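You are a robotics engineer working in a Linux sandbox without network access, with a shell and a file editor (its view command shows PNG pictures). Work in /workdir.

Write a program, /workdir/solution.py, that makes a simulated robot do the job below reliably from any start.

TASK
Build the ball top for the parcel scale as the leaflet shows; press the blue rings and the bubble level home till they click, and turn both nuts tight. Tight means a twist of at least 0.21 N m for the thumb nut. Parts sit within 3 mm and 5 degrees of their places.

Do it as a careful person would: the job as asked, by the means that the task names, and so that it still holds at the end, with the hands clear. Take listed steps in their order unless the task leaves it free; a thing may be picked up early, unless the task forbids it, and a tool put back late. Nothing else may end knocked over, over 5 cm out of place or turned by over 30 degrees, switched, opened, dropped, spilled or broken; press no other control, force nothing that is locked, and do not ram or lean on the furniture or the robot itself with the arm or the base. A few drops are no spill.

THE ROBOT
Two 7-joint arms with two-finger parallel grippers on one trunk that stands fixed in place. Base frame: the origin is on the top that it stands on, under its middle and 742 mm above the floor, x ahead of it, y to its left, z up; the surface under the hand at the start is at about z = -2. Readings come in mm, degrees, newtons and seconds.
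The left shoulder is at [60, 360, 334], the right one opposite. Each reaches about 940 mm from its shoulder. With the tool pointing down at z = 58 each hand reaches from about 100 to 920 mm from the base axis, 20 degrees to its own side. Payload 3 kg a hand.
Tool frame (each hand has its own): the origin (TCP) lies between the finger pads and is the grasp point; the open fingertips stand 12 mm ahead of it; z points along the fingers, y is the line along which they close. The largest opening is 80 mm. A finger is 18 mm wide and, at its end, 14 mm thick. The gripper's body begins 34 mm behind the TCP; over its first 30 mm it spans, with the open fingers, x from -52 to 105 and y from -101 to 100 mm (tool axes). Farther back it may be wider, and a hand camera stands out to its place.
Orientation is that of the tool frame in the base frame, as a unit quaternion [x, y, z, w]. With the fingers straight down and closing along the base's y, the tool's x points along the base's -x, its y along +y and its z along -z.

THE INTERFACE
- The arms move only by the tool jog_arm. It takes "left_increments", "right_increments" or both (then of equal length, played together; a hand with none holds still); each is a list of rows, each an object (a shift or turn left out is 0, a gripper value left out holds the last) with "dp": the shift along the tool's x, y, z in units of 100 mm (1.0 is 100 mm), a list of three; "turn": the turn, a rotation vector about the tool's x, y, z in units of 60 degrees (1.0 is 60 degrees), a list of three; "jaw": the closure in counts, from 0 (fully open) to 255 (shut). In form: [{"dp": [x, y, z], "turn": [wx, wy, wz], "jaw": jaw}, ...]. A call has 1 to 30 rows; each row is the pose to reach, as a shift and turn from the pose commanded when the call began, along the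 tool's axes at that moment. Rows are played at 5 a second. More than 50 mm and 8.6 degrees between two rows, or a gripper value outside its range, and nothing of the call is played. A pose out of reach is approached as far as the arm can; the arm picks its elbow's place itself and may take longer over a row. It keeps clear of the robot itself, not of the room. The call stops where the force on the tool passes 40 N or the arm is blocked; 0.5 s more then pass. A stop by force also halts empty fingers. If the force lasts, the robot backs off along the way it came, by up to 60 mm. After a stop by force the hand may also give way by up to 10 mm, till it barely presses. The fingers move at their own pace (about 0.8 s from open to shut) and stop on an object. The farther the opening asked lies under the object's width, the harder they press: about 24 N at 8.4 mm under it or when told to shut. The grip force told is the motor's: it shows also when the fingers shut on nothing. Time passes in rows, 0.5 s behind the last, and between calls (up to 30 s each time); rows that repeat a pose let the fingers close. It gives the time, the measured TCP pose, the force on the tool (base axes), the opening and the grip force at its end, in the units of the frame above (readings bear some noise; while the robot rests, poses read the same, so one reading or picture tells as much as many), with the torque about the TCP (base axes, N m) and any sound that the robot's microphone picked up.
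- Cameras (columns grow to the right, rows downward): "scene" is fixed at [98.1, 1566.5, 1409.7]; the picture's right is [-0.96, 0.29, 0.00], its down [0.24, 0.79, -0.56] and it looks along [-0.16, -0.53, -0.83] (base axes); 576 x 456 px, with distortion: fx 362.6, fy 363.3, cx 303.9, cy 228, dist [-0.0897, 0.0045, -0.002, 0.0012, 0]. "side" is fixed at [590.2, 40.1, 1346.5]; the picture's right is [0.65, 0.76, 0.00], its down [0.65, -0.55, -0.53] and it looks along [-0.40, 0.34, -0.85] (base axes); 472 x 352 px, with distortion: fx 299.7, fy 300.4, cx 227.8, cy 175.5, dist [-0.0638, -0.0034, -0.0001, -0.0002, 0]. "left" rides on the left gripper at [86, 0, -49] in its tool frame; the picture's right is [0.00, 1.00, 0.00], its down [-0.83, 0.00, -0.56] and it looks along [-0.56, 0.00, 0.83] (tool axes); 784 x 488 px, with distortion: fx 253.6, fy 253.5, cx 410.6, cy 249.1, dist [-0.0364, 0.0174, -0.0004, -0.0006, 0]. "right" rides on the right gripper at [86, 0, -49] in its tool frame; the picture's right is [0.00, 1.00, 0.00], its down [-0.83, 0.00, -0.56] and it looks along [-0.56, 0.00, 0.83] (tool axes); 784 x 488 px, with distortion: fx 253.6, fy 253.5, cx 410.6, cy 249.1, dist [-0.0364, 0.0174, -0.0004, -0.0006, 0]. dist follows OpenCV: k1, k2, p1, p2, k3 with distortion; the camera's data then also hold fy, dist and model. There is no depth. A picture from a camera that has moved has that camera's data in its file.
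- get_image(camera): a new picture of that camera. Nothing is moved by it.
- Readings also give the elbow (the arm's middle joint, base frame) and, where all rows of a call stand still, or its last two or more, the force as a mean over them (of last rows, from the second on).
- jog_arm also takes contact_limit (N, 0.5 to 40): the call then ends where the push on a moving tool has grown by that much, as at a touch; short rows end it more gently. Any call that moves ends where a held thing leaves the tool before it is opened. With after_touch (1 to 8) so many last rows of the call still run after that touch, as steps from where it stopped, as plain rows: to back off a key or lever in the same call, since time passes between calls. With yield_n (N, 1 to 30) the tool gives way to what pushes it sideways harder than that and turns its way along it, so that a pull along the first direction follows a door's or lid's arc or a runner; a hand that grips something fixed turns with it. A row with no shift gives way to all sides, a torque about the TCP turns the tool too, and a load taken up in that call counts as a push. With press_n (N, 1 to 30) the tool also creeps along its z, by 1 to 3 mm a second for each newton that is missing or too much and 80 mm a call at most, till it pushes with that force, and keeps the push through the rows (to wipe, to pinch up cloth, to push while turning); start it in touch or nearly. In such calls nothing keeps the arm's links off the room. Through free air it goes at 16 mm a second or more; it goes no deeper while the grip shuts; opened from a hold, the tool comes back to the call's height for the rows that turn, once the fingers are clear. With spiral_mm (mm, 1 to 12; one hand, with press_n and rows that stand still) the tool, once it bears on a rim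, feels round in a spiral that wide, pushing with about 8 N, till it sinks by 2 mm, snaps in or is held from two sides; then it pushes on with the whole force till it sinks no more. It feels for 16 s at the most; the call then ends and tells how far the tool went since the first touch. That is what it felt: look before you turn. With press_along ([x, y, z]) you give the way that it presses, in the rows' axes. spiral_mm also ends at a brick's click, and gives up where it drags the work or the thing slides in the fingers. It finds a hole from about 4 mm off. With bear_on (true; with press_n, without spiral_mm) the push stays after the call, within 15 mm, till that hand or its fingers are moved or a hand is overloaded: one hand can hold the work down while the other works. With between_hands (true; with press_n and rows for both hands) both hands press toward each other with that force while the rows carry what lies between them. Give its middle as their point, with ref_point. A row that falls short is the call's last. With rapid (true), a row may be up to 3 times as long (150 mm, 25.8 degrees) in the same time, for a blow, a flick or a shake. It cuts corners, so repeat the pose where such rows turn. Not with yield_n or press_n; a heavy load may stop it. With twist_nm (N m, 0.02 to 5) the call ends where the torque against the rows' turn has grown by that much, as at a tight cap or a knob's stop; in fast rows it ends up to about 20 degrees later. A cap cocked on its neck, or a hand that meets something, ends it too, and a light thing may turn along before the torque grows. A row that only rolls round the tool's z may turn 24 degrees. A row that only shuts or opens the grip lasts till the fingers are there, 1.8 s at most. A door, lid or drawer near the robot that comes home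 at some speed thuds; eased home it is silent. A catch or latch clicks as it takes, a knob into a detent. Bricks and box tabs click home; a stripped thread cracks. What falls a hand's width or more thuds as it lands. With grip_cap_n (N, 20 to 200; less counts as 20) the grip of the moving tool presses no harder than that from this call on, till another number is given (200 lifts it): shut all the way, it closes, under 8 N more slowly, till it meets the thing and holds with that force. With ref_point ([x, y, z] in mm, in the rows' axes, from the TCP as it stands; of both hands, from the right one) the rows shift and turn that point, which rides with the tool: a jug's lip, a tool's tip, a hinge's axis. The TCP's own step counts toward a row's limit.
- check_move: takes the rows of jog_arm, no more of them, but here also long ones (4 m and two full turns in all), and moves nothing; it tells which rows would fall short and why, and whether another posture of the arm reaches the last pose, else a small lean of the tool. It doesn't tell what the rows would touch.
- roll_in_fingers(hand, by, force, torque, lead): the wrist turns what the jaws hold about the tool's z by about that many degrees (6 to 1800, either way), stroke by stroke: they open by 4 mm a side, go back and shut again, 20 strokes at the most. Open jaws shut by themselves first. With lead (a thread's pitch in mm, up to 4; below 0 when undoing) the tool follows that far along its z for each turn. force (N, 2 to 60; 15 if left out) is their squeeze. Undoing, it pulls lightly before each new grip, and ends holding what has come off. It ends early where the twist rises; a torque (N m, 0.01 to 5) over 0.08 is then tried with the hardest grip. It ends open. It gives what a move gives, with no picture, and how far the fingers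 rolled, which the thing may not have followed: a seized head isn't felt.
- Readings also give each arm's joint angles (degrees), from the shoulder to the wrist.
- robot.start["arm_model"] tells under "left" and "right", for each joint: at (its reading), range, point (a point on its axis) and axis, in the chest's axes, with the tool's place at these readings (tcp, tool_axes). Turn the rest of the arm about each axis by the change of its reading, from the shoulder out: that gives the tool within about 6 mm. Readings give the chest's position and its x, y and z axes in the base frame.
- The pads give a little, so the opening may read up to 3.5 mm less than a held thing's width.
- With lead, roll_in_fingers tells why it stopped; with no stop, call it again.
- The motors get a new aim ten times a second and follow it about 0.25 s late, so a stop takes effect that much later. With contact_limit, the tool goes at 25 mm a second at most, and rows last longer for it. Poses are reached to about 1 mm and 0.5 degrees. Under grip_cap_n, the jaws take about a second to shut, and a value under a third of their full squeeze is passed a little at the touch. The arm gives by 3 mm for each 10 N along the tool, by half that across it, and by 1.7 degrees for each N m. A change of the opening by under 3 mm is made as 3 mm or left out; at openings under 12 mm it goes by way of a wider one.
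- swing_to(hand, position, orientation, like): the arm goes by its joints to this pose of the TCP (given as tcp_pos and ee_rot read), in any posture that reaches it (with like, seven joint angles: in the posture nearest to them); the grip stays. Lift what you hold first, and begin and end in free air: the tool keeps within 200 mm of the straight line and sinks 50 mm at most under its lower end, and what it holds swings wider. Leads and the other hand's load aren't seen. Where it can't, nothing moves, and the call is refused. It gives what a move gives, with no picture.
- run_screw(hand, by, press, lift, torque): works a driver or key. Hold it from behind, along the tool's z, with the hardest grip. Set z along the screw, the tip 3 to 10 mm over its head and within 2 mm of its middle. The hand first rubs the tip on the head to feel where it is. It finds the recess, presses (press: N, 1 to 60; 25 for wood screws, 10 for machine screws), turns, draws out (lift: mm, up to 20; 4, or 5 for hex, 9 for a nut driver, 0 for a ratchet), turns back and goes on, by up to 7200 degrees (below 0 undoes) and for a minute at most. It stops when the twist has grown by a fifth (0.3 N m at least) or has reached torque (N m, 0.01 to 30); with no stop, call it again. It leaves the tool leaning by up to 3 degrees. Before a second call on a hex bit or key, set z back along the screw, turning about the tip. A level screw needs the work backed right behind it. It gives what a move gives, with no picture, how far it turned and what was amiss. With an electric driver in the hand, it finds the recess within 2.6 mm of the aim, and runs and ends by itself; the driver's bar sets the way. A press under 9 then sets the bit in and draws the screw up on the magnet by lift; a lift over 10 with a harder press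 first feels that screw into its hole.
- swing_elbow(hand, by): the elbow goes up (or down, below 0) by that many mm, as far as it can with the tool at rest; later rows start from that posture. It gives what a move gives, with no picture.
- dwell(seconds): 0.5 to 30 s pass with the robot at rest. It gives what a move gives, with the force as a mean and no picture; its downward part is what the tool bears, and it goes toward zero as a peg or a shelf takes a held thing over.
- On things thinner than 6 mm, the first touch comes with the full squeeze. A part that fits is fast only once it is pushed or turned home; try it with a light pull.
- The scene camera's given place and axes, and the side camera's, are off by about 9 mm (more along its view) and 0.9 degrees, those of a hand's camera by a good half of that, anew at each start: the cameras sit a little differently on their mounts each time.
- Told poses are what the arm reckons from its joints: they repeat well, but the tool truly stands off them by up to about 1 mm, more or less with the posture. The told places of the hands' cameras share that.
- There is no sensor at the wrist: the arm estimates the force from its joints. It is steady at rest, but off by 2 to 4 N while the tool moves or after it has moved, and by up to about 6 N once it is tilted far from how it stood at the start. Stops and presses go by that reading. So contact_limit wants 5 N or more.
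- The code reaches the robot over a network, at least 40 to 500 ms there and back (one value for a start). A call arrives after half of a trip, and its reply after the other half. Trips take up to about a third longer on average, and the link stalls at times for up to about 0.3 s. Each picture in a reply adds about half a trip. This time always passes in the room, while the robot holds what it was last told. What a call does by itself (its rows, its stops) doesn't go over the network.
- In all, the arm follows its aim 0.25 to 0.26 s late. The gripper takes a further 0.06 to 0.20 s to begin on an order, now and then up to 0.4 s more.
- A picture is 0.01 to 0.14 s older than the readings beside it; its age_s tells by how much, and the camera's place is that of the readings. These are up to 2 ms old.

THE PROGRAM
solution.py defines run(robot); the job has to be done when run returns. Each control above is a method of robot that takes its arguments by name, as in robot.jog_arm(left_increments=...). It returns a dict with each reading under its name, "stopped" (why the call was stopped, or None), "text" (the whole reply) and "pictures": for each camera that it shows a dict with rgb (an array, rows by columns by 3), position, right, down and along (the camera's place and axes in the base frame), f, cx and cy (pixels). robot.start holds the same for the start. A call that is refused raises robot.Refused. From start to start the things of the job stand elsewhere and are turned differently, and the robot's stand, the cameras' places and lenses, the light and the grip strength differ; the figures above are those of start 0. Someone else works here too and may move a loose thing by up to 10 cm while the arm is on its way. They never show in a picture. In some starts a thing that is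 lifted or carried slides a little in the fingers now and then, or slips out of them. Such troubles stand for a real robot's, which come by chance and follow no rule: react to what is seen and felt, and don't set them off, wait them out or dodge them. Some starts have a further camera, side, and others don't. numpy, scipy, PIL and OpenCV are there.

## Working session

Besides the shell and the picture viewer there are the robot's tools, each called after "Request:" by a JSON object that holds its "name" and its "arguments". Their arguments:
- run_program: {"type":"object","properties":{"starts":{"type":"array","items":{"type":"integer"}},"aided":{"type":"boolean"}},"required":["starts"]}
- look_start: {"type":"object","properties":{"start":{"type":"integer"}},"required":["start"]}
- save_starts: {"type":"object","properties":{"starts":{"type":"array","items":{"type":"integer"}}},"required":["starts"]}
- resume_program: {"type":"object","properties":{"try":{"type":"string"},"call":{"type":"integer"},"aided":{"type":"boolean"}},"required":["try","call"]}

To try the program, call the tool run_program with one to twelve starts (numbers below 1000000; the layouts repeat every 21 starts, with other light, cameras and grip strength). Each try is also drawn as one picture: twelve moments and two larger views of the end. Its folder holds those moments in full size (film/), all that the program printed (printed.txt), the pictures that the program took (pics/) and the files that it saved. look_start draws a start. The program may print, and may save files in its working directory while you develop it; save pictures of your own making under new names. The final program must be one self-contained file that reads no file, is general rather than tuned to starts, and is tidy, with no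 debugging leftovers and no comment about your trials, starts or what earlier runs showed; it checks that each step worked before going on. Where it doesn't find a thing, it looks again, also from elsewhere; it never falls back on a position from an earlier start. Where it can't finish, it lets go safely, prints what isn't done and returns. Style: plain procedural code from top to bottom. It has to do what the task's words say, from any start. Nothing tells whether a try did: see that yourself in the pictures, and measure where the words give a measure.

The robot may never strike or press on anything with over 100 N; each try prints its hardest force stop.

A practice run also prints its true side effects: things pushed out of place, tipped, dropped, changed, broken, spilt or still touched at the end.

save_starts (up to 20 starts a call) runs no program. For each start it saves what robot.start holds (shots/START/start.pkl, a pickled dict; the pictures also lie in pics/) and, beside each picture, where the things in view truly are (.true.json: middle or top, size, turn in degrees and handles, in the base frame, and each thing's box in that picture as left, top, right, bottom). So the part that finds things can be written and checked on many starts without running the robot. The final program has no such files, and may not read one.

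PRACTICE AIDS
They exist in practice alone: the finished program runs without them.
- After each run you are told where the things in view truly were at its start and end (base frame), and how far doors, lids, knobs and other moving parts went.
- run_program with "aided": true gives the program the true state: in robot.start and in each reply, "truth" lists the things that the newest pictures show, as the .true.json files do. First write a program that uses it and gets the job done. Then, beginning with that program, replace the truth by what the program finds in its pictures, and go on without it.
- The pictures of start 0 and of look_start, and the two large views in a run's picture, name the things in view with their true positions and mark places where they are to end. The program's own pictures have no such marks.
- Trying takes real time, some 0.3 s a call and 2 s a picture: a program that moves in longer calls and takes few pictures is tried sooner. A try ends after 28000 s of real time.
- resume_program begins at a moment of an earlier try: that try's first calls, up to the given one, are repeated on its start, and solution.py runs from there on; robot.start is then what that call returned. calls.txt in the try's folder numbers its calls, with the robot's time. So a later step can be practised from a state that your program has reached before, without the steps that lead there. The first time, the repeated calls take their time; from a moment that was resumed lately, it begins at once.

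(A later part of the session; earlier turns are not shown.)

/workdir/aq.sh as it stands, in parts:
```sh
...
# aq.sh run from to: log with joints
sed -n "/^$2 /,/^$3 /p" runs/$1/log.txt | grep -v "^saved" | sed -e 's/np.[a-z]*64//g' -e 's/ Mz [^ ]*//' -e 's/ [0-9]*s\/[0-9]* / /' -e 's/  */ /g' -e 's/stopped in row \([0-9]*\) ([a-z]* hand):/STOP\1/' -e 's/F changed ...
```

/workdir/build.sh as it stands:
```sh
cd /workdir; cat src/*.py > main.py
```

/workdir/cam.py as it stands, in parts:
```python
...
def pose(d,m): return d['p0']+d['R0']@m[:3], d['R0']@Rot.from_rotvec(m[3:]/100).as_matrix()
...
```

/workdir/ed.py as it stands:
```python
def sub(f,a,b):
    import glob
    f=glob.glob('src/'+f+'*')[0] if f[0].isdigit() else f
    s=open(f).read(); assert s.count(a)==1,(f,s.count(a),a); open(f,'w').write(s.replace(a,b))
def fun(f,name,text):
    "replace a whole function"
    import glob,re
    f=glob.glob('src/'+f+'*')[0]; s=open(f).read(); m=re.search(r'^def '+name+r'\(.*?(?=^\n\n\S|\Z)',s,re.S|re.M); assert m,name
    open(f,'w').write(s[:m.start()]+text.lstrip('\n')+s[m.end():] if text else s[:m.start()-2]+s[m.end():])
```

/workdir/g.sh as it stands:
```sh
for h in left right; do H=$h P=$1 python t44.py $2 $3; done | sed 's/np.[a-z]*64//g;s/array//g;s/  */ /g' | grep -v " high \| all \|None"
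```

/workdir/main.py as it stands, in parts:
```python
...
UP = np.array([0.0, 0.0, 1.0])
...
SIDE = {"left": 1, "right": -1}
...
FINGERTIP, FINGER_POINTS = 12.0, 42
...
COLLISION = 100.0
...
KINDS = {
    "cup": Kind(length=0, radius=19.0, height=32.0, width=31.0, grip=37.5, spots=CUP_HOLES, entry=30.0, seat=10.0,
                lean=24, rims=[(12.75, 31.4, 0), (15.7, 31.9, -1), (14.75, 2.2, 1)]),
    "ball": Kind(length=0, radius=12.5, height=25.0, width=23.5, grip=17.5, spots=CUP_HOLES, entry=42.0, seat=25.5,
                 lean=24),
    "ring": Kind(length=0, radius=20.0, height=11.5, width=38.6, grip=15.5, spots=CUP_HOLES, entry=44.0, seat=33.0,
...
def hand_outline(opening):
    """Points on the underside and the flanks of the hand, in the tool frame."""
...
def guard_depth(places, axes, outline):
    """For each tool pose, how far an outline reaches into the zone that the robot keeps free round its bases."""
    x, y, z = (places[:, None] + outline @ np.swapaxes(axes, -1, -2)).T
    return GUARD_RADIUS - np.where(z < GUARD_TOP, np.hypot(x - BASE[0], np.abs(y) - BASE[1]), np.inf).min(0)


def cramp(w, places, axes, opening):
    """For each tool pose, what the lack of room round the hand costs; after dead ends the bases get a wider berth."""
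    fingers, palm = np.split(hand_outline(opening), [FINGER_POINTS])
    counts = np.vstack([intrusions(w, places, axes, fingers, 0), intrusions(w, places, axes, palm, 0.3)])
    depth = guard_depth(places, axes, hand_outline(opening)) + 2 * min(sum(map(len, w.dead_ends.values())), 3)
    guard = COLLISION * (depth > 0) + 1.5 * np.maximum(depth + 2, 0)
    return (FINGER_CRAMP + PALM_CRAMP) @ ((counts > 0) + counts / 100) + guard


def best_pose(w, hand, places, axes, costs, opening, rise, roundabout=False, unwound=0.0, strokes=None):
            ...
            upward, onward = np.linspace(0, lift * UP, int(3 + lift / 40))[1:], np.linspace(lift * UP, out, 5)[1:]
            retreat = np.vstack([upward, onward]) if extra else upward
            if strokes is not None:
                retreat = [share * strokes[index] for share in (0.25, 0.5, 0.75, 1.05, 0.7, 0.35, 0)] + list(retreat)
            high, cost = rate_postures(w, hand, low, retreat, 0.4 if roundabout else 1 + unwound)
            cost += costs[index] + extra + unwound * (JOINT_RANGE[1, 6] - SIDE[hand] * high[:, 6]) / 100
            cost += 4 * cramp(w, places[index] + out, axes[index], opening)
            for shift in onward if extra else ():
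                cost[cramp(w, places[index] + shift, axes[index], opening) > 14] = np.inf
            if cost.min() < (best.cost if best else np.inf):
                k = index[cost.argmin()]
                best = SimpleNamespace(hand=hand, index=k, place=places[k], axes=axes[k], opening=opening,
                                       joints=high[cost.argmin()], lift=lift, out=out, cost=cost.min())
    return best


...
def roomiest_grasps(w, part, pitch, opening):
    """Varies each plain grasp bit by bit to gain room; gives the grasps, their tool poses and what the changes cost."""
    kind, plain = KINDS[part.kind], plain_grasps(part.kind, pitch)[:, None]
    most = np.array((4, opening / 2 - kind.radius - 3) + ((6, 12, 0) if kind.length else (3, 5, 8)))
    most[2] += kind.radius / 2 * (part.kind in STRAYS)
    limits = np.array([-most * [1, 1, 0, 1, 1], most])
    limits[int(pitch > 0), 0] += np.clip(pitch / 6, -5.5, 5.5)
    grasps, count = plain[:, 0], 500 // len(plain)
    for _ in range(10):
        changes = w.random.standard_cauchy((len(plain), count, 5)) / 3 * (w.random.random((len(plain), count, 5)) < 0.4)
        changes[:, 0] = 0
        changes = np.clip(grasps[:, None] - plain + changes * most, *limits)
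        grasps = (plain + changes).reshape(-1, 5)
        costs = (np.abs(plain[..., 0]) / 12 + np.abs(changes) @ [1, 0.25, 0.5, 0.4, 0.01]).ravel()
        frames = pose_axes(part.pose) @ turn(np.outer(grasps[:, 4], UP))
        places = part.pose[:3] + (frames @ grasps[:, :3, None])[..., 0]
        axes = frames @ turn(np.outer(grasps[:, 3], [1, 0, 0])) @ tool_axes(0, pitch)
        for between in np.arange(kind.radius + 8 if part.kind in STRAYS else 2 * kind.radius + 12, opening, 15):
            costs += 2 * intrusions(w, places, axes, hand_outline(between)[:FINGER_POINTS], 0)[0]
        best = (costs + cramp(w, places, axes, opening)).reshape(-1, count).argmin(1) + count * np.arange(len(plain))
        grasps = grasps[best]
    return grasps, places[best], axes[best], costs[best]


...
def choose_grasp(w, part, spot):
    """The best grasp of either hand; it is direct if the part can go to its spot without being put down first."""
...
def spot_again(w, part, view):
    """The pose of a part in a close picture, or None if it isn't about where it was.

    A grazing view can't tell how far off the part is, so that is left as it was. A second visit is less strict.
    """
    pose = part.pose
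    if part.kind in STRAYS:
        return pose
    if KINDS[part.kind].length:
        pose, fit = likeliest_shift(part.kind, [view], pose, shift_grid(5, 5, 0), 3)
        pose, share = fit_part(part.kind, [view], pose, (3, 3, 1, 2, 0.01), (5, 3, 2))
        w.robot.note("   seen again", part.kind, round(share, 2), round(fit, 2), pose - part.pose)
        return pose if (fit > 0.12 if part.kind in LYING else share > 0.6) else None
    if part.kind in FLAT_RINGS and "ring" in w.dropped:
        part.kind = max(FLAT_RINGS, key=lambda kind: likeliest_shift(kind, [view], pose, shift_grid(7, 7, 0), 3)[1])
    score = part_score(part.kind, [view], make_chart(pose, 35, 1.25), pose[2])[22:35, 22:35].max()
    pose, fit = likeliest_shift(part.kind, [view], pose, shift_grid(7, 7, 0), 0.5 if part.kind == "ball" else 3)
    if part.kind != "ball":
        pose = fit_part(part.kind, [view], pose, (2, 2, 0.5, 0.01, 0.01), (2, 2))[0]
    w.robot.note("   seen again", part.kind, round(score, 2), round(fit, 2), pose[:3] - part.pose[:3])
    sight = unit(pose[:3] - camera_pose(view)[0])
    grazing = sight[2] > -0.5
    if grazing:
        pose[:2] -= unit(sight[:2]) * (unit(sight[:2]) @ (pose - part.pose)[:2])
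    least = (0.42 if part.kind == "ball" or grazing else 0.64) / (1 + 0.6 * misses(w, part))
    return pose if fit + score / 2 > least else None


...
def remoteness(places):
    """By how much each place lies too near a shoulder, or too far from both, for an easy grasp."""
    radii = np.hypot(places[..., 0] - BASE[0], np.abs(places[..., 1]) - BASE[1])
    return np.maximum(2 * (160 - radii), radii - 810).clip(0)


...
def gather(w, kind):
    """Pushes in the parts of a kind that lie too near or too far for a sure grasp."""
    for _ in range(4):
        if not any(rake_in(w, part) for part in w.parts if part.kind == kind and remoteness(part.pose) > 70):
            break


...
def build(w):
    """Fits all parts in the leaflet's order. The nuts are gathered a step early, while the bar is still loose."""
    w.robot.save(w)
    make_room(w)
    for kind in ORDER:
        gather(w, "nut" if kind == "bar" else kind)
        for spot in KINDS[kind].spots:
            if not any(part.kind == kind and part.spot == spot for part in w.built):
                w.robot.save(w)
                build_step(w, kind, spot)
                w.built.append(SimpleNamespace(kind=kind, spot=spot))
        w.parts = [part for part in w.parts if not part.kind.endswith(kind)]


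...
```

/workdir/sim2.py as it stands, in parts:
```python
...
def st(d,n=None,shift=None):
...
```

```bash
cd /workdir && python - <<'E'
import glob,re,numpy as np
rows=[]
for f in sorted(glob.glob('/workdir/runs/0[4-6]*/log.txt')):
    L=open(f).read().split('\n'); m=None
    for i,l in enumerate(L):
        m=re.match(r'STEP (\w+) \(.*?\) \[(.*?)\] (\w+) ([\d.]+) (\w+) ([\d.]+) pitch (-?\d+) .*\[(.*?)\]$',l) or m
        s=re.match(r'\s+seen again (\w+) ([-\d.]+) ([-\d.]+) \[(.*?)\]',l)
        if s and m and s[1] in('cup','ring','nut','level'):
            v=float(s[3])+float(s[2])/2
            if v<0.78: rows.append((round(v,2),s[1],f[9+5:-8],m[7],m[8].replace(' ',''),s[2],s[3],s[4]))
for r in sorted(rows)[-48:]: print(*r)
E
```

```text
0.16 nut 063_start163 -36 -57.-57.80. 0.17 0.07 -4.5 -7.   0. 
0.21 nut 063_start163 -36 80.0.80. 0.27 0.07 -3.  -5.6 -0. 
0.23 cup 044_start30 0 0.0.80. 0.27 0.09  1.7 -1.2 -0. 
0.33 cup 050_start4 0 0.0.80. 0.29 0.19 -0.2  3.  -0. 
0.35 nut 051_start16 -33 80.0.80. 0.09 0.31  1.7 -1.1 -0. 
0.36 level 050_start3 0 0.0.80. 0.0 0.36 -1.4  4.5  0. 
0.41 cup 051_start7 0 0.0.80. 0.37 0.22  3.4 -7.1  0. 
0.5 level 050_start3 0 0.0.80. 0.0 0.5 -1.8  1.3 -0. 
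0.54 cup 051_start7 12 0.0.80. 0.48 0.3  2.8 -2.6 -0. 
0.58 ring 051_start14 0 0.0.80. 0.41 0.38  4.4 -6.   0. 
0.6 nut 063_start163 -36 -57.-57.80. 0.42 0.39 -0.1 -0.1 -0. 
0.61 cup 051_start16 -12 0.0.80. 0.56 0.33 -3.7 -3.2  0. 
0.61 nut 052_start142 -36 80.0.80. 0.26 0.48  0.9 -0.5  0. 
0.63 nut 063_start163 -33 80.0.80. 0.26 0.5 -0.9  0.8  0. 
0.64 cup 051_start14 0 0.0.80. 0.54 0.37  3.8 -2.6 -0. 
0.64 nut 050_start13 0 0.0.80. -0.0 0.64 -5.8  6.7 -0. 
0.7 cup 051_start16 0 0.0.80. 0.55 0.42 -0.9  0.5 -0. 
0.7 nut 051_start12 -12 0.0.80. 0.51 0.44 0.6 0.1 0. 
0.7 nut 051_start12 -12 0.0.80. 0.53 0.43  0.9 -0.3  0. 
0.74 nut 051_start12 -12 -29.6.160. 0.55 0.47 0.9 0.5 0. 
0.76 ring 051_start7 0 0.0.80. 0.7 0.41  1.5 -1.9  0. 
```

```bash
cd /workdir && python - <<'E'
from ed import *
fun('90','gather','')
sub('90','''    """Fits all parts in the leaflet's order. The nuts are gathered a step early, while the bar is still loose."""
''','''    """Fits all parts in the leaflet's order."""
''')
sub('90','''        gather(w, "nut" if kind == "bar" else kind)
''','')
sub('70','grazing = sight[2] > -0.5','grazing = sight[2] > -0.62')
sub('20','''+ 2 * min(sum(map(len, w.dead_ends.values())), 3)
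    guard = COLLISION * (depth > 0) + 1.5 * np.maximum(depth + 2, 0)''','''+ min(sum(map(len, w.dead_ends.values())), 3) / 2
    guard = COLLISION * (depth > 0) + 4 * np.maximum(depth + 2.5, 0)''')
sub('20','''                cost[cramp(w, places[index] + shift, axes[index], opening) > 14] = np.inf
''','''                squeeze = cramp(w, places[index] + shift, axes[index], opening)
                cost += np.where(squeeze > 14, np.inf, squeeze / 2)
''')
sub('70','''        for between in np.arange(''','''        overhang = ((part.pose[:3] + kind.height * UP - places) * axes[:, :, 2]).sum(1)
        costs += np.clip(overhang - FINGERTIP / 2, 0, None) ** 2
        for between in np.arange(''')
sub('70','''    """Varies each plain grasp bit by bit to gain room; gives the grasps, their tool poses and what the changes cost."""
''','''    """Varies each plain grasp bit by bit to gain room; gives the grasps, their tool poses and what the changes cost.

    It costs most when the part's top lies so far ahead that only the ends of the pads hold it.
    """
''')
E
sh build.sh; cat > t100.py <<'E'
from sim2 import *
for a in sys.argv[1:]:
    d,n,k=a.split(':'); w=st(d,int(n)); w.dead_ends={h:[] for h in SIDE}; w.misses=[]
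    part=max([p for p in w.parts if p.kind==k],key=lambda p:remoteness(p.pose)+(p.pose[:2]@w.wall[0])/1e4); w.rest_inward=0
    for dead in (0,3):
        w.dead_ends['left']=[np.zeros(7)]*dead
        t=time.time(); g=choose_grasp(w,part,None)
        print(a,part.pose[:2].round(),dead,g and (g.hand,round(float(g.cost),1),round(np.degrees(np.arcsin(g.axes[2,0]))),g.dbg[0],list(map(int,g.dbg[2])),g.out.round(),'bite',round(float(12-(part.pose[:3]+KINDS[k].height*UP-g.place)@g.axes[:,2]),1),'depth',guard_depth(g.place+np.linspace(g.lift*UP,g.out,5),g.axes,hand_outline(g.opening)).round(1)),flush=True)
E
(python t100.py 044_start30:200:cup 061_start148:440:ring 062_start155:205:cup > /tmp/a.txt 2>&1 &) ; python t100.py 063_start163:556:nut 044_start126:360:ring 061_start152:400:ring; sleep 30; cat /tmp/a.txt
```

```text
063_start163:556:nut [142. 277.] 0 ('right', 50.3, -33, array([ -6, -22,  21,  -2, 118]), [4, 3], array([ -0., -80.,  80.]), 'bite', 5.0, 'depth', array([ -2.9, -17.1, -32.6, -49.3, -66.6]))
063_start163:556:nut [142. 277.] 3 ('right', 53.4, -33, array([ -8, -22,  21,  -2, 119]), [4, 3], array([ 57., -57.,  80.]), 'bite', 4.4, 'depth', array([ -4.4, -24.2, -43.7, -63.3, -83. ]))
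044_start126:360:ring [186. 300.] 0 ('right', 30.3, -24, array([  0,   0,  19,   0, 115]), [5, 5], array([80.,  0., 80.]), 'bite', 5.3, 'depth', array([ -5.4, -15.9, -28. , -41.8, -57. ]))
044_start126:360:ring [186. 300.] 3 ('right', 30.3, -24, array([  0,   0,  19,   0, 119]), [5, 5], array([80.,  0., 80.]), 'bite', 5.7, 'depth', array([ -5. , -20.9, -32.9, -46.7, -61.7]))
061_start152:400:ring [643.  44.] 0 ('left', 25.6, 0, array([  0,  12,  16,   0, 132]), [4, 2], array([-30.,   0., 280.]), 'bite', 8.0, 'depth', array([-inf, -inf, -inf, -inf, -inf]))
061_start152:400:ring [643.  44.] 3 ('left', 25.9, 0, array([  0,  14,  16,   0, 132]), [4, 2], array([-30.,   0., 280.]), 'bite', 8.0, 'depth', array([-inf, -inf, -inf, -inf, -inf]))
044_start30:200:cup [168. 378.] 0 ('left', 44.1, 60, array([ 4,  0, 39,  0,  6]), [4, 4], array([ 57., -57.,  80.]), 'bite', 5.2, 'depth', array([ -2.7, -13.4, -22.7, -34.4, -46.9]))
044_start30:200:cup [168. 378.] 3 ('left', 47.7, 60, array([ 4,  1, 39,  0, 10]), [5, 4], array([ 57., -57.,  80.]), 'bite', 4.8, 'depth', array([ -5.3, -11.6, -20.9, -32.3, -44.3]))
061_start148:440:ring [154. 361.] 0 None
061_start148:440:ring [154. 361.] 3 None
062_start155:205:cup [185. 325.] 0 ('right', 29.5, -36, array([  0,   0,  40,   0, 190]), [5, 5], array([  0.,  -0., 160.]), 'bite', 5.1, 'depth', array([-inf, -inf, -inf, -inf, -inf]))
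062_start155:205:cup [185. 325.] 3 ('right', 29.5, -36, array([  0,   0,  40,   0, 180]), [5, 5], array([  0.,  -0., 160.]), 'bite', 5.2, 'depth', array([-inf, -inf, -inf, -inf, -inf]))
```

```bash
cd /workdir && ls runs/063_start163/state5*; sed -n '553,558p' runs/063_start163/calls.txt | cut -c1-120; cat log.py | grep -n -A8 "^def restore"; grep -h "STEP.*\[ *-\?[0-9]* *-\?[12][0-9] " runs/0[4-6]*/log.txt | grep " 80 pitch" | sed -e 's/np.[a-z]*64//g' | cut -c1-130 | head -20
```

```text
runs/063_start163/state555.z
553 964.3 s jog_arm
554 965.8 s jog_arm
555 965.9 s get_image
556 977.1 s swing_to
557 978.1 s jog_arm
558 980.3 s swing_to
31:def restore(w,f,keep=('reading',)):
32-    import zlib
33-    w.__dict__.update({k:v for k,v in pickle.loads(zlib.decompress(open(f,'rb').read())).items() if k not in keep})
STEP ball (80, -52) [-155.8   -1.3   -5.6] left 29.1 True 80 pitch 24 [  2  24  21  -4 158] 0 [(1), (3)] [-29.   8. 160.]
STEP ball (80, -52) [-155.8   -1.3   -5.6] left 29.6 True 80 pitch 24 [  0  24  23  -5 161] 0 [(1), (3)] [-29.   8. 160.]
STEP ball (80, -52) [-155.8   -1.3   -5.6] left 30.3 True 80 pitch 12 [  1 -24  22   5 198] 0 [(2), (2)] [-57.  57.  80.]
STEP ring (80, -52) [643.   43.6  -5. ] left 13.5 True 80 pitch 0 [  1  15  16   0 128] 0 [(4), (3)] [-30.   0. 280.]
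STEP ring (80, -52) [641.8  43.7  -2. ] left 17.6 True 80 pitch 0 [  0  17  16  -1 128] 0 [(4), (2)] [-30.   0. 280.]
STEP ring (-80, -52) [ 90.6 -29.   -3.4] left 26.3 True 80 pitch -12 [  0  15  17   0 178] 0 [(3), (2)] [ 0.  0. 80.]
STEP level (0, -63) [142.3 462.9  -2.8] left 30.1 True 80 pitch -12 [ -1  21  27   0 262] 0 [(4), (4)] [-57.  57.  80.]
STEP bar (0, 70) [653.8 850.5  -4.9] left 13.3 True 80 pitch 0 [  0 -27  22   4 180] 0 [(3), (3)] [ 0.  0. 80.]
STEP Fnut (90, 70) [440.4 -76.8  -1.6] left 36.8 False 80 pitch -12 [  2 -22  24   1 180] 0 [(1), (2)] [ 0.  0. 80.]
STEP Fnut (90, 70) [380.8 -37.2  -5.8] left 26.6 False 80 pitch -12 [  0 -18  21   4 180] 0 [(5), (3)] [ 0.  0. 80.]
STEP ring (80, -52) [610.9  47.6  -7.2] left 11.4 True 80 pitch 0 [ 0 17 16  0 23] 0 [(4), (3)] [  0.  -0. 280.]
STEP Sball (80, -52) [567.9  55.9  -7.7] left 34.4 False 80 pitch 24 [  4 -19  18   0 264] 0 [(2), (3)] [-30.   2. 160.]
STEP Sball (80, -52) [567.8  55.8  -7.9] left 46.6 False 80 pitch 24 [  4 -22  18   0 267] 0 [(2), (3)] [-30.   2. 160.]
STEP Sball (80, -52) [72.5 39.3 -7.9] left 41.0 False 80 pitch 46 [  0 -10  28   0  31] 0 [(3), (4)] [  0.  -0. 160.]
STEP Sball (80, -52) [-113.3   30.    -7.6] left 53.6 False 80 pitch 46 [  7  10  28   0 115] 0 [(3), (4)] [-57.  57.  80.]
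STEP Sball (80, -52) [-113.3   30.    -7.6] left 55.7 False 80 pitch 46 [10  4 26  0 99] 0 [(2), (3)] [-57.  57.  80.]
STEP Sball (80, -52) [567.8  55.8  -7.9] left 59.0 False 80 pitch 12 [  3 -24  17   0 267] 0 [(2), (2)] [-30.   2. 160.]
STEP Sball (80, -52) [567.8  55.8  -7.9] left 71.3 False 80 pitch 24 [  6 -15  18   0 268] 0 [(2), (3)] [-30.   2. 160.]
STEP Sball (80, -52) [567.8  55.8  -7.9] left 130.3 False 80 pitch 24 [  4 -22  18   0 263] 0 [(2), (3)] [-30.   2. 160.]
STEP Fcup (80, -52) [428.4 241.6  -5.9] left 33.8 False 80 pitch -24 [ -2 -18  20   0 180] 0 [(1), (3)] [ 0.  0. 80.]
```

```bash
cd /workdir && echo "965.9 /workdir/runs/063_start163/state555.z" >> resume.txt
```

```text
(no output)
```

Request:
{"name": "resume_program", "arguments": {"try": "063_start163", "call": 555}}

```text
start 163: the program ran to its end; ended at 1136 s after 80 calls; force stops 0; side effects: none; picture: runs/064_start163/film.png
truly, at the start (base frame, mm): ball top platter middle [329.0, 298.0, 32.0], turned -90.0 degrees; ball cup middle [209.0, 483.0, 15.0], turned 95.0 degrees; steel ball middle [416.0, 518.0, 11.0], turned 82.0 degrees; ball cup middle [293.0, 557.0, 15.0], turned -155.0 degrees; steel ball middle [502.0, 205.0, 11.0], turned 96.0 degrees; ball cup middle [201.0, 636.0, 15.0], turned -165.0 degrees; steel ball middle [465.0, 325.0, 18.0], turned -35.0 degrees; ball cup middle [362.0, 565.0, 15.0], turned -104.0 degrees; steel ball middle [314.0, 102.0, 11.0], turned -13.0 degrees; ball cup middle [554.0, 573.0, 15.0], turned 57.0 degrees; steel ball middle [310.0, 51.0, 11.0], turned -6.0 degrees; stop bar middle [459.0, 478.0, 12.0], turned -93.0 degrees; retaining ring middle [117.0, 216.0, 5.0], turned -87.0 degrees; retaining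 ring middle [257.0, 22.0, 5.0], turned 170.0 degrees; retaining ring middle [114.0, 29.0, 5.0], turned -26.0 degrees; retaining ring middle [409.0, -1.0, 5.0], turned 161.0 degrees
truly, at the end (base frame, mm): ball top platter middle [329.0, 299.0, 32.0], turned -90.0 degrees; ball cup middle [276.0, 219.0, 25.0], turned 65.0 degrees; steel ball middle [277.0, 378.0, 37.0], turned 152.0 degrees; ball cup middle [321.0, 299.0, 25.0], turned 145.0 degrees; steel ball middle [276.0, 218.0, 37.0], turned 17.0 degrees; ball cup middle [277.0, 379.0, 25.0], turned 54.0 degrees; steel ball middle [348.0, 379.0, 37.0], turned 32.0 degrees; ball cup middle [347.0, 218.0, 25.0], turned -174.0 degrees; steel ball middle [321.0, 299.0, 37.0], turned 55.0 degrees; ball cup middle [349.0, 379.0, 25.0], turned 146.0 degrees; steel ball middle [348.0, 218.0, 37.0], turned 19.0 degrees; stop bar middle [398.0, 298.0, 42.0], turned -90.0 degrees; retaining ring middle [276.0, 218.0, 39.0], turned -6.0 degrees; retaining ring middle [347.0, 218.0, 38.0], turned 139.0 degrees; retaining ring middle [277.0, 379.0, 38.0], turned 75.0 degrees; retaining ring middle [349.0, 379.0, 38.0], turned 172.0 degrees
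The ball top is built.
```

```bash
cd /workdir && head -34 runs/064_start163/log.txt | sed -e 's/np.[a-z]*64//g' -e 's/ Mz [^ ]*//' -e 's/  */ /g' -e 's/ q \[[^]]*\]//' | cut -c1-130
```

```text
saved 555
saved 555
STEP nut (90, 70) [141.9 276.5 -1.4] right 52.6 False 41.0 pitch -33 [ -8 2 21 0 128] 0 [(5), (3)] [80. 0. 80.]
556 973s/14 swing l [273.7 377.9 672.4] F [-1 2 1] op 38.6 dq 0
557 974s/15 jog_a r [ 274.8 -360. 672.2] F [0 2 0] op 40.6 
558 977s/16 swing r [524.1 -35.6 410.5] F [1 2 0] op 40.6 dq 3
559 979s/17 swing r [225. 268.4 99.7] F [0 2 0] op 40.6 dq 1
560 pic 0 right
 seen again nut 0.28 0.5 [-1.3 1. -0. ]
561 983s/21 jog_a r conta=10 [145.5 268.2 59.8] F [2 1 1] op 40.6 
562 984s/22 jog_a r [145. 268.7 51.5] F [1 2 0] op 40.6 
563 987s/23 jog_a r conta=6 [144.7 268.8 19.7] F [ 0 2 -1] op 40.6 
564 988s/24 jog_a r [144.7 268.8 19.6] F [ 0 2 -1] op 27.8 
565 990s/26 jog_a r [144.9 269. 59.7] F [ 1 0 -1] op 27.8 
566 992s/27 jog_a r [224.8 268. 99.8] F [1 2 0] op 27.8 
567 994s/29 swing r [135.6 169.9 101.5] F [ 1 2 -1] op 27.8 dq 1
568 995s/31 jog_a r [135.6 169.7 35.6] F [2 1 0] op 27.8 
569 998s/33 jog_a r conta=6 [136. 169.7 19.4] F [2 1 0] op 27.8 stopped in row 9 (right hand): F changed by as much as was asked; 
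570 999s/34 jog_a r [136.1 169.7 19.3] F [2 2 0] op 37.7 
571 1001s/35 jog_a r [135.8 169.9 101.6] F [ 1 2 -2] op 37.7 
STEP nut (90, 70) [129.2 173.6 -1.1] right 11.2 True 41.0 pitch 0 [ 0 0 18 0 330] 0 [(5), (5)] [80. 0. 80.]
572 1011s/48 jog_a r [135.7 169.9 101.3] F [ 1 2 -2] op 40.6 
573 1013s/49 swing r [166. 150.6 84.9] F [0 1 0] op 40.6 dq 1
574 1014s/50 swing r [210. 173.9 96.8] F [0 1 0] op 40.6 dq 2
575 pic 1 right
 seen again nut 0.83 0.88 [-0.1 0.8 0. ]
576 1019s/53 jog_a r conta=10 [129.1 174.2 57.1] F [0 1 0] op 40.6 
577 1020s/53 jog_a r [130.2 174.4 49.2] F [0 2 0] op 40.6 
578 1023s/55 jog_a r conta=6 [129.5 174.2 17. ] F [ 1 -1 0] op 40.6 
579 1024s/56 jog_a r [129.6 174.2 17. ] F [ 1 -1 0] op 28.1 
580 1026s/58 jog_a r [130. 174.8 57.2] F [3 2 2] op 28.1 
581 1028s/59 jog_a r [209.6 173.3 97.3] F [1 1 0] op 28.1 
582 1032s/63 swing r [398.5 209.2 134.3] F [0 2 0] op 28.1 dq 1
583 pic 2 right
```

```bash
cd /workdir && python - <<'E'
from ed import *
sub('70','''    limits = np.array([-most * [1, 1, 0, 1, 1], most])
''','''    limits = np.array([-most * [1, 1, 0.8 * (part.kind == "nut" and pitch != 0), 1, 1], most])
''')
E
sh build.sh; python t100.py 063_start163:556:nut 063_start163:556:nut 052_start142:560:nut
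```

```text
063_start163:556:nut [142. 277.] 0 ('right', 49.2, -33, array([ -9,   0,  19,   1, 127]), [5, 3], array([80.,  0., 80.]), 'bite', 4.4, 'depth', array([ -2.4, -15.6, -30.6, -46.7, -63.7]))
063_start163:556:nut [142. 277.] 3 ('right', 53.6, -33, array([-10,   2,  19,  -1, 128]), [5, 2], array([80.,  0., 80.]), 'bite', 4.7, 'depth', array([ -3.3, -16.1, -30.6, -46.4, -63.2]))
063_start163:556:nut [142. 277.] 0 ('right', 49.2, -33, array([ -9,   0,  19,   1, 127]), [5, 3], array([80.,  0., 80.]), 'bite', 4.4, 'depth', array([ -2.4, -15.6, -30.6, -46.7, -63.7]))
063_start163:556:nut [142. 277.] 3 ('right', 53.6, -33, array([-10,   2,  19,  -1, 128]), [5, 2], array([80.,  0., 80.]), 'bite', 4.7, 'depth', array([ -3.3, -16.1, -30.6, -46.4, -63.2]))
052_start142:560:nut [141. 276.] 0 ('right', 47.5, -33, array([ -9,   3,  19,   1, 128]), [5, 3], array([80.,  0., 80.]), 'bite', 5.0, 'depth', array([ -2.4, -15.1, -29.7, -45.6, -62.4]))
052_start142:560:nut [141. 276.] 3 ('right', 52.5, -33, array([-10,   3,  19,   1, 128]), [5, 3], array([80.,  0., 80.]), 'bite', 4.7, 'depth', array([ -2.8, -15.5, -30. , -45.8, -62.5]))
```

Request:
{"name": "run_program", "arguments": {"starts": [167,168,169,170,171,172]}}

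```text
start 167: the program ran to its end; ended at 1232 s after 662 calls; force stops 0; side effects: none; picture: runs/065_start167/film.png
truly, at the start (base frame, mm): ball top platter middle [345.0, 304.0, 26.0], turned -96.0 degrees; steel ball middle [434.0, -16.0, 5.0], turned -15.0 degrees; ball cup middle [201.0, 360.0, 9.0], turned 69.0 degrees; steel ball middle [536.0, 473.0, 5.0], turned -163.0 degrees; ball cup middle [452.0, 499.0, 9.0], turned 63.0 degrees; steel ball middle [540.0, 140.0, 5.0], turned -64.0 degrees; steel ball middle [258.0, 97.0, 5.0], turned 163.0 degrees; ball cup middle [297.0, 504.0, 9.0], turned -50.0 degrees; steel ball middle [489.0, 55.0, 5.0], turned 170.0 degrees; stop bar middle [611.0, 560.0, 6.0], turned -171.0 degrees; retaining ring middle [58.0, 223.0, -1.0], turned 74.0 degrees; retaining ring middle [184.0, 6.0, -1.0], turned 128.0 degrees; retaining ring middle [213.0, 276.0, -1.0], turned -20.0 degrees; retaining ring middle [328.0, 22.0, -1.0], turned -79.0 degrees; retaining ring middle [364.0, 129.0, -1.0], turned -121.0 degrees; bubble level middle [472.0, 437.0, 3.0], turned 125.0 degrees
truly, at the end (base frame, mm): ball top platter middle [345.0, 304.0, 26.0], turned -96.0 degrees; ball cup middle [337.0, 305.0, 19.0], turned 101.0 degrees; steel ball middle [373.0, 382.0, 31.0], turned 160.0 degrees; ball cup middle [285.0, 229.0, 19.0], turned 112.0 degrees; steel ball middle [301.0, 388.0, 31.0], turned -39.0 degrees; steel ball middle [285.0, 230.0, 31.0], turned -169.0 degrees; steel ball middle [357.0, 223.0, 31.0], turned 167.0 degrees; ball cup middle [357.0, 222.0, 19.0], turned 115.0 degrees; steel ball middle [337.0, 305.0, 31.0], turned -78.0 degrees; stop bar middle [415.0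, 298.0, 36.0], turned 84.0 degrees; retaining ring middle [285.0, 229.0, 32.0], turned -160.0 degrees; retaining ring middle [337.0, 305.0, 32.0], turned 101.0 degrees; retaining ring middle [301.0, 388.0, 32.0], turned 68.0 degrees; retaining ring middle [373.0, 381.0, 32.0], turned 75.0 degrees; retaining ring middle [357.0, 222.0, 32.0], turned 93.0 degrees; bubble level middle [282.0, 310.0, 23.0], turned -31.0 degrees
The ball top is built.

start 168: the program ran to its end; ended at 1088 s after 635 calls; force stops 0; side effects: none; picture: runs/065_start168/film.png
truly, at the start (base frame, mm): ball top platter middle [405.0, 483.0, 25.0], turned -103.0 degrees; ball cup middle [369.0, 712.0, 7.0], turned -142.0 degrees; steel ball middle [388.0, 644.0, 4.0], turned -14.0 degrees; ball cup middle [243.0, 646.0, 7.0], turned -156.0 degrees; steel ball middle [579.0, 213.0, 4.0], turned 139.0 degrees; ball cup middle [483.0, 757.0, 7.0], turned -111.0 degrees; steel ball middle [428.0, 320.0, 4.0], turned -142.0 degrees; ball cup middle [299.0, 844.0, 7.0], turned -134.0 degrees; steel ball middle [346.0, 242.0, 4.0], turned 6.0 degrees; ball cup middle [479.0, 682.0, 7.0], turned -74.0 degrees; steel ball middle [407.0, 246.0, 4.0], turned -24.0 degrees; stop bar middle [607.0, 655.0, 4.0], turned -101.0 degrees; retaining ring middle [185.0, 299.0, -3.0], turned 133.0 degrees; retaining ring middle [244.0, 542.0, -3.0], turned -138.0 degrees; retaining ring middle [537.0, 138.0, -3.0], turned 125.0 degrees; retaining ring middle [285.0, 293.0, -3.0], turned 67.0 degrees
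truly, at the end (base frame, mm): ball top platter middle [405.0, 483.0, 25.0], turned -104.0 degrees; ball cup middle [397.0, 485.0, 17.0], turned -146.0 degrees; steel ball middle [398.0, 485.0, 30.0], turned -43.0 degrees; ball cup middle [335.0, 418.0, 17.0], turned -121.0 degrees; steel ball middle [335.0, 418.0, 30.0], turned -115.0 degrees; steel ball middle [443.0, 556.0, 30.0], turned -24.0 degrees; ball cup middle [443.0, 556.0, 17.0], turned -87.0 degrees; steel ball middle [373.0, 572.0, 30.0], turned -162.0 degrees; ball cup middle [405.0, 401.0, 17.0], turned 175.0 degrees; steel ball middle [406.0, 401.0, 30.0], turned 98.0 degrees; stop bar middle [472.0, 466.0, 34.0], turned -104.0 degrees; retaining ring middle [335.0, 418.0, 30.0], turned 144.0 degrees; retaining ring middle [443.0, 556.0, 30.0], turned 129.0 degrees; retaining ring middle [397.0, 485.0, 30.0], turned 180.0 degrees; retaining ring middle [373.0, 573.0, 30.0], turned -27.0 degrees; retaining ring middle [405.0, 401.0, 30.0], turned -2.0 degrees
The ball top is built.

start 169: the program ran to its end; ended at 1226 s after 726 calls; force stops 0; side effects: none; picture: runs/065_start169/film.png
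truly, at the start (base frame, mm): ball top platter middle [381.0, 424.0, 24.0], turned -101.0 degrees; ball cup middle [237.0, 393.0, 7.0], turned -15.0 degrees; steel ball middle [405.0, 637.0, 3.0], turned 107.0 degrees; ball cup middle [182.0, 582.0, 7.0], turned 63.0 degrees; steel ball middle [407.0, 195.0, 3.0], turned -121.0 degrees; ball cup middle [269.0, 691.0, 7.0], turned 128.0 degrees; steel ball middle [260.0, 464.0, 3.0], turned 81.0 degrees; ball cup middle [338.0, 688.0, 7.0], turned 97.0 degrees; steel ball middle [492.0, 95.0, 3.0], turned 163.0 degrees; ball cup middle [568.0, 552.0, 7.0], turned -136.0 degrees; steel ball middle [488.0, 147.0, 3.0], turned 163.0 degrees; stop bar middle [616.0, 626.0, 4.0], turned 176.0 degrees; retaining ring middle [256.0, 266.0, -4.0], turned 88.0 degrees; retaining ring middle [260.0, 165.0, -4.0], turned -3.0 degrees; retaining ring middle [331.0, 230.0, -4.0], turned 60.0 degrees; retaining ring middle [155.0, 360.0, -4.0], turned 115.0 degrees
truly, at the end (base frame, mm): ball top platter middle [381.0, 424.0, 24.0], turned -101.0 degrees; steel ball middle [416.0, 499.0, 29.0], turned -121.0 degrees; steel ball middle [387.0, 342.0, 29.0], turned -125.0 degrees; steel ball middle [316.0, 355.0, 29.0], turned 51.0 degrees; ball cup middle [386.0, 341.0, 17.0], turned -23.0 degrees; steel ball middle [373.0, 426.0, 29.0], turned 175.0 degrees; steel ball middle [345.0, 512.0, 29.0], turned 23.0 degrees; stop bar middle [450.0, 410.0, 34.0], turned 79.0 degrees; retaining ring middle [373.0, 426.0, 30.0], turned 168.0 degrees; retaining ring middle [386.0, 341.0, 30.0], turned 75.0 degrees; retaining ring middle [416.0, 499.0, 30.0], turned -35.0 degrees; retaining ring middle [316.0, 356.0, 30.0], turned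 -153.0 degrees; retaining ring middle [345.0, 512.0, 30.0], turned -22.0 degrees; bubble level middle [319.0, 436.0, 21.0], turned -64.0 degrees; thumb nut middle [433.0, 322.0, 55.0], turned 146.0 degrees; thumb nut middle [467.0, 499.0, 55.0], turned -144.0 degrees
The ball top is built.

start 170: the program ran to its end; ended at 387 s after 176 calls; force stops 0; side effects: none; picture: runs/065_start170/film.png
truly, at the start (base frame, mm): ball top platter middle [681.0, 749.0, 32.0], turned -123.0 degrees; ball cup middle [811.0, 1021.0, 15.0], turned 50.0 degrees; steel ball middle [826.0, 653.0, 11.0], turned -81.0 degrees; ball cup middle [544.0, 960.0, 15.0], turned 155.0 degrees; steel ball middle [602.0, 489.0, 11.0], turned -153.0 degrees; ball cup middle [786.0, 899.0, 15.0], turned 94.0 degrees; steel ball middle [698.0, 355.0, 11.0], turned 86.0 degrees; ball cup middle [614.0, 940.0, 15.0], turned 90.0 degrees; steel ball middle [732.0, 936.0, 11.0], turned -129.0 degrees; ball cup middle [483.0, 855.0, 15.0], turned 61.0 degrees; steel ball middle [695.0, 516.0, 17.0], turned 58.0 degrees; stop bar middle [914.0, 863.0, 12.0], turned -123.0 degrees; retaining ring middle [431.0, 748.0, 4.0], turned -25.0 degrees; retaining ring middle [646.0, 440.0, 4.0], turned 90.0 degrees; retaining ring middle [488.0, 626.0, 4.0], turned 52.0 degrees; retaining ring middle [577.0, 585.0, 4.0], turned -28.0 degrees
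truly, at the end (base frame, mm): ball top platter middle [588.0, 756.0, 32.0], turned -119.0 degrees; ball cup middle [811.0, 1021.0, 15.0], turned 50.0 degrees; steel ball middle [826.0, 653.0, 11.0], turned -81.0 degrees; ball cup middle [566.0, 676.0, 25.0], turned 96.0 degrees; steel ball middle [602.0, 489.0, 11.0], turned -153.0 degrees; ball cup middle [786.0, 899.0, 15.0], turned 94.0 degrees; steel ball middle [698.0, 355.0, 11.0], turned 86.0 degrees; ball cup middle [580.0, 760.0, 25.0], turned 59.0 degrees; steel ball middle [732.0, 936.0, 11.0], turned -129.0 degrees; ball cup middle [645.0, 817.0, 25.0], turned 84.0 degrees; steel ball middle [695.0, 516.0, 17.0], turned 58.0 degrees; stop bar middle [914.0, 863.0, 12.0], turned -123.0 degrees; retaining ring middle [431.0, 748.0, 4.0], turned -25.0 degrees; retaining ring middle [646.0, 440.0, 4.0], turned 90.0 degrees; retaining ring middle [488.0, 626.0, 4.0], turned 52.0 degrees; retaining ring middle [577.0, 585.0, 4.0], turned -28.0 degrees
Not finished: no cup is in sight and in reach. Not fitted: 2 x cup, 5 x ball, 5 x ring, 1 x level, 1 x bar, 2 x nut

start 171: the program ran to its end; ended at 976 s after 609 calls; force stops 1, the hardest at 40 N; side effects: none; picture: runs/065_start171/film.png
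truly, at the start (base frame, mm): ball top platter middle [287.0, 132.0, 32.0], turned 174.0 degrees; ball cup middle [282.0, 381.0, 15.0], turned 56.0 degrees; steel ball middle [507.0, 144.0, 11.0], turned 13.0 degrees; ball cup middle [279.0, 278.0, 15.0], turned -99.0 degrees; steel ball middle [512.0, 267.0, 11.0], turned -25.0 degrees; ball cup middle [314.0, -54.0, 15.0], turned -22.0 degrees; steel ball middle [296.0, -121.0, 11.0], turned -168.0 degrees; ball cup middle [196.0, 369.0, 15.0], turned 88.0 degrees; steel ball middle [499.0, 6.0, 11.0], turned 95.0 degrees; ball cup middle [378.0, 289.0, 15.0], turned -166.0 degrees; steel ball middle [511.0, 213.0, 11.0], turned 106.0 degrees; stop bar middle [458.0, 291.0, 12.0], turned -96.0 degrees; retaining ring middle [229.0, -69.0, 5.0], turned -20.0 degrees; retaining ring middle [251.0, -6.0, 5.0], turned -92.0 degrees; retaining ring middle [392.0, -101.0, 5.0], turned -15.0 degrees; retaining ring middle [157.0, -174.0, 5.0], turned -31.0 degrees
truly, at the end (base frame, mm): ball top platter middle [287.0, 133.0, 32.0], turned 173.0 degrees; steel ball middle [363.0, 104.0, 37.0], turned -17.0 degrees; steel ball middle [288.0, 141.0, 37.0], turned -5.0 degrees; steel ball middle [204.0, 123.0, 37.0], turned 95.0 degrees; ball cup middle [213.0, 195.0, 25.0], turned 132.0 degrees; steel ball middle [213.0, 194.0, 37.0], turned -122.0 degrees; ball cup middle [204.0, 123.0, 25.0], turned -14.0 degrees; steel ball middle [372.0, 175.0, 37.0], turned 151.0 degrees; stop bar middle [278.0, 63.0, 42.0], turned 173.0 degrees; retaining ring middle [204.0, 123.0, 38.0], turned 62.0 degrees; retaining ring middle [213.0, 195.0, 38.0], turned -28.0 degrees; retaining ring middle [288.0, 141.0, 38.0], turned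 -23.0 degrees; retaining ring middle [363.0, 104.0, 38.0], turned 63.0 degrees; retaining ring middle [372.0, 175.0, 38.0], turned -32.0 degrees; bubble level middle [294.0, 196.0, 29.0], turned -98.0 degrees; thumb nut middle [368.0, 53.0, 63.0], turned 103.0 degrees
The ball top is built.

start 172: the program ran to its end; ended at 1135 s after 640 calls; force stops 0; side effects: none; picture: runs/065_start172/film.png
truly, at the start (base frame, mm): ball top platter middle [374.0, 302.0, 29.0], turned -100.0 degrees; ball cup middle [199.0, 478.0, 12.0], turned 13.0 degrees; steel ball middle [493.0, 307.0, 8.0], turned 110.0 degrees; ball cup middle [241.0, 547.0, 12.0], turned -159.0 degrees; ball cup middle [195.0, 275.0, 12.0], turned 60.0 degrees; steel ball middle [410.0, 82.0, 8.0], turned 58.0 degrees; ball cup middle [400.0, 505.0, 12.0], turned 106.0 degrees; ball cup middle [329.0, 499.0, 12.0], turned -88.0 degrees; steel ball middle [472.0, 202.0, 8.0], turned -130.0 degrees; stop bar middle [564.0, 469.0, 9.0], turned -95.0 degrees; retaining ring middle [79.0, 169.0, 2.0], turned 48.0 degrees; retaining ring middle [289.0, 94.0, 2.0], turned -135.0 degrees; retaining ring middle [514.0, -16.0, 2.0], turned -97.0 degrees; retaining ring middle [362.0, 21.0, 2.0], turned -55.0 degrees; retaining ring middle [188.0, 192.0, 2.0], turned 159.0 degrees; bubble level middle [489.0, 533.0, 6.0], turned -62.0 degrees
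truly, at the end (base frame, mm): ball top platter middle [374.0, 302.0, 29.0], turned -100.0 degrees; ball cup middle [337.0, 391.0, 22.0], turned 14.0 degrees; steel ball middle [337.0, 391.0, 34.0], turned 136.0 degrees; ball cup middle [366.0, 304.0, 22.0], turned 21.0 degrees; steel ball middle [309.0, 233.0, 34.0], turned 8.0 degrees; ball cup middle [309.0, 233.0, 22.0], turned 157.0 degrees; steel ball middle [379.0, 220.0, 34.0], turned -22.0 degrees; ball cup middle [408.0, 377.0, 22.0], turned 164.0 degrees; steel ball middle [408.0, 378.0, 34.0], turned 35.0 degrees; ball cup middle [379.0, 220.0, 22.0], turned 92.0 degrees; steel ball middle [366.0, 305.0, 34.0], turned -44.0 degrees; stop bar middle [442.0, 290.0, 39.0], turned -101.0 degrees; retaining ring middle [309.0, 233.0, 35.0], turned -3.0 degrees; retaining ring middle [408.0, 377.0, 35.0], turned 31.0 degrees; retaining ring middle [366.0, 304.0, 35.0], turned 73.0 degrees; retaining ring middle [379.0, 220.0, 35.0], turned -156.0 degrees
The ball top is built.
```

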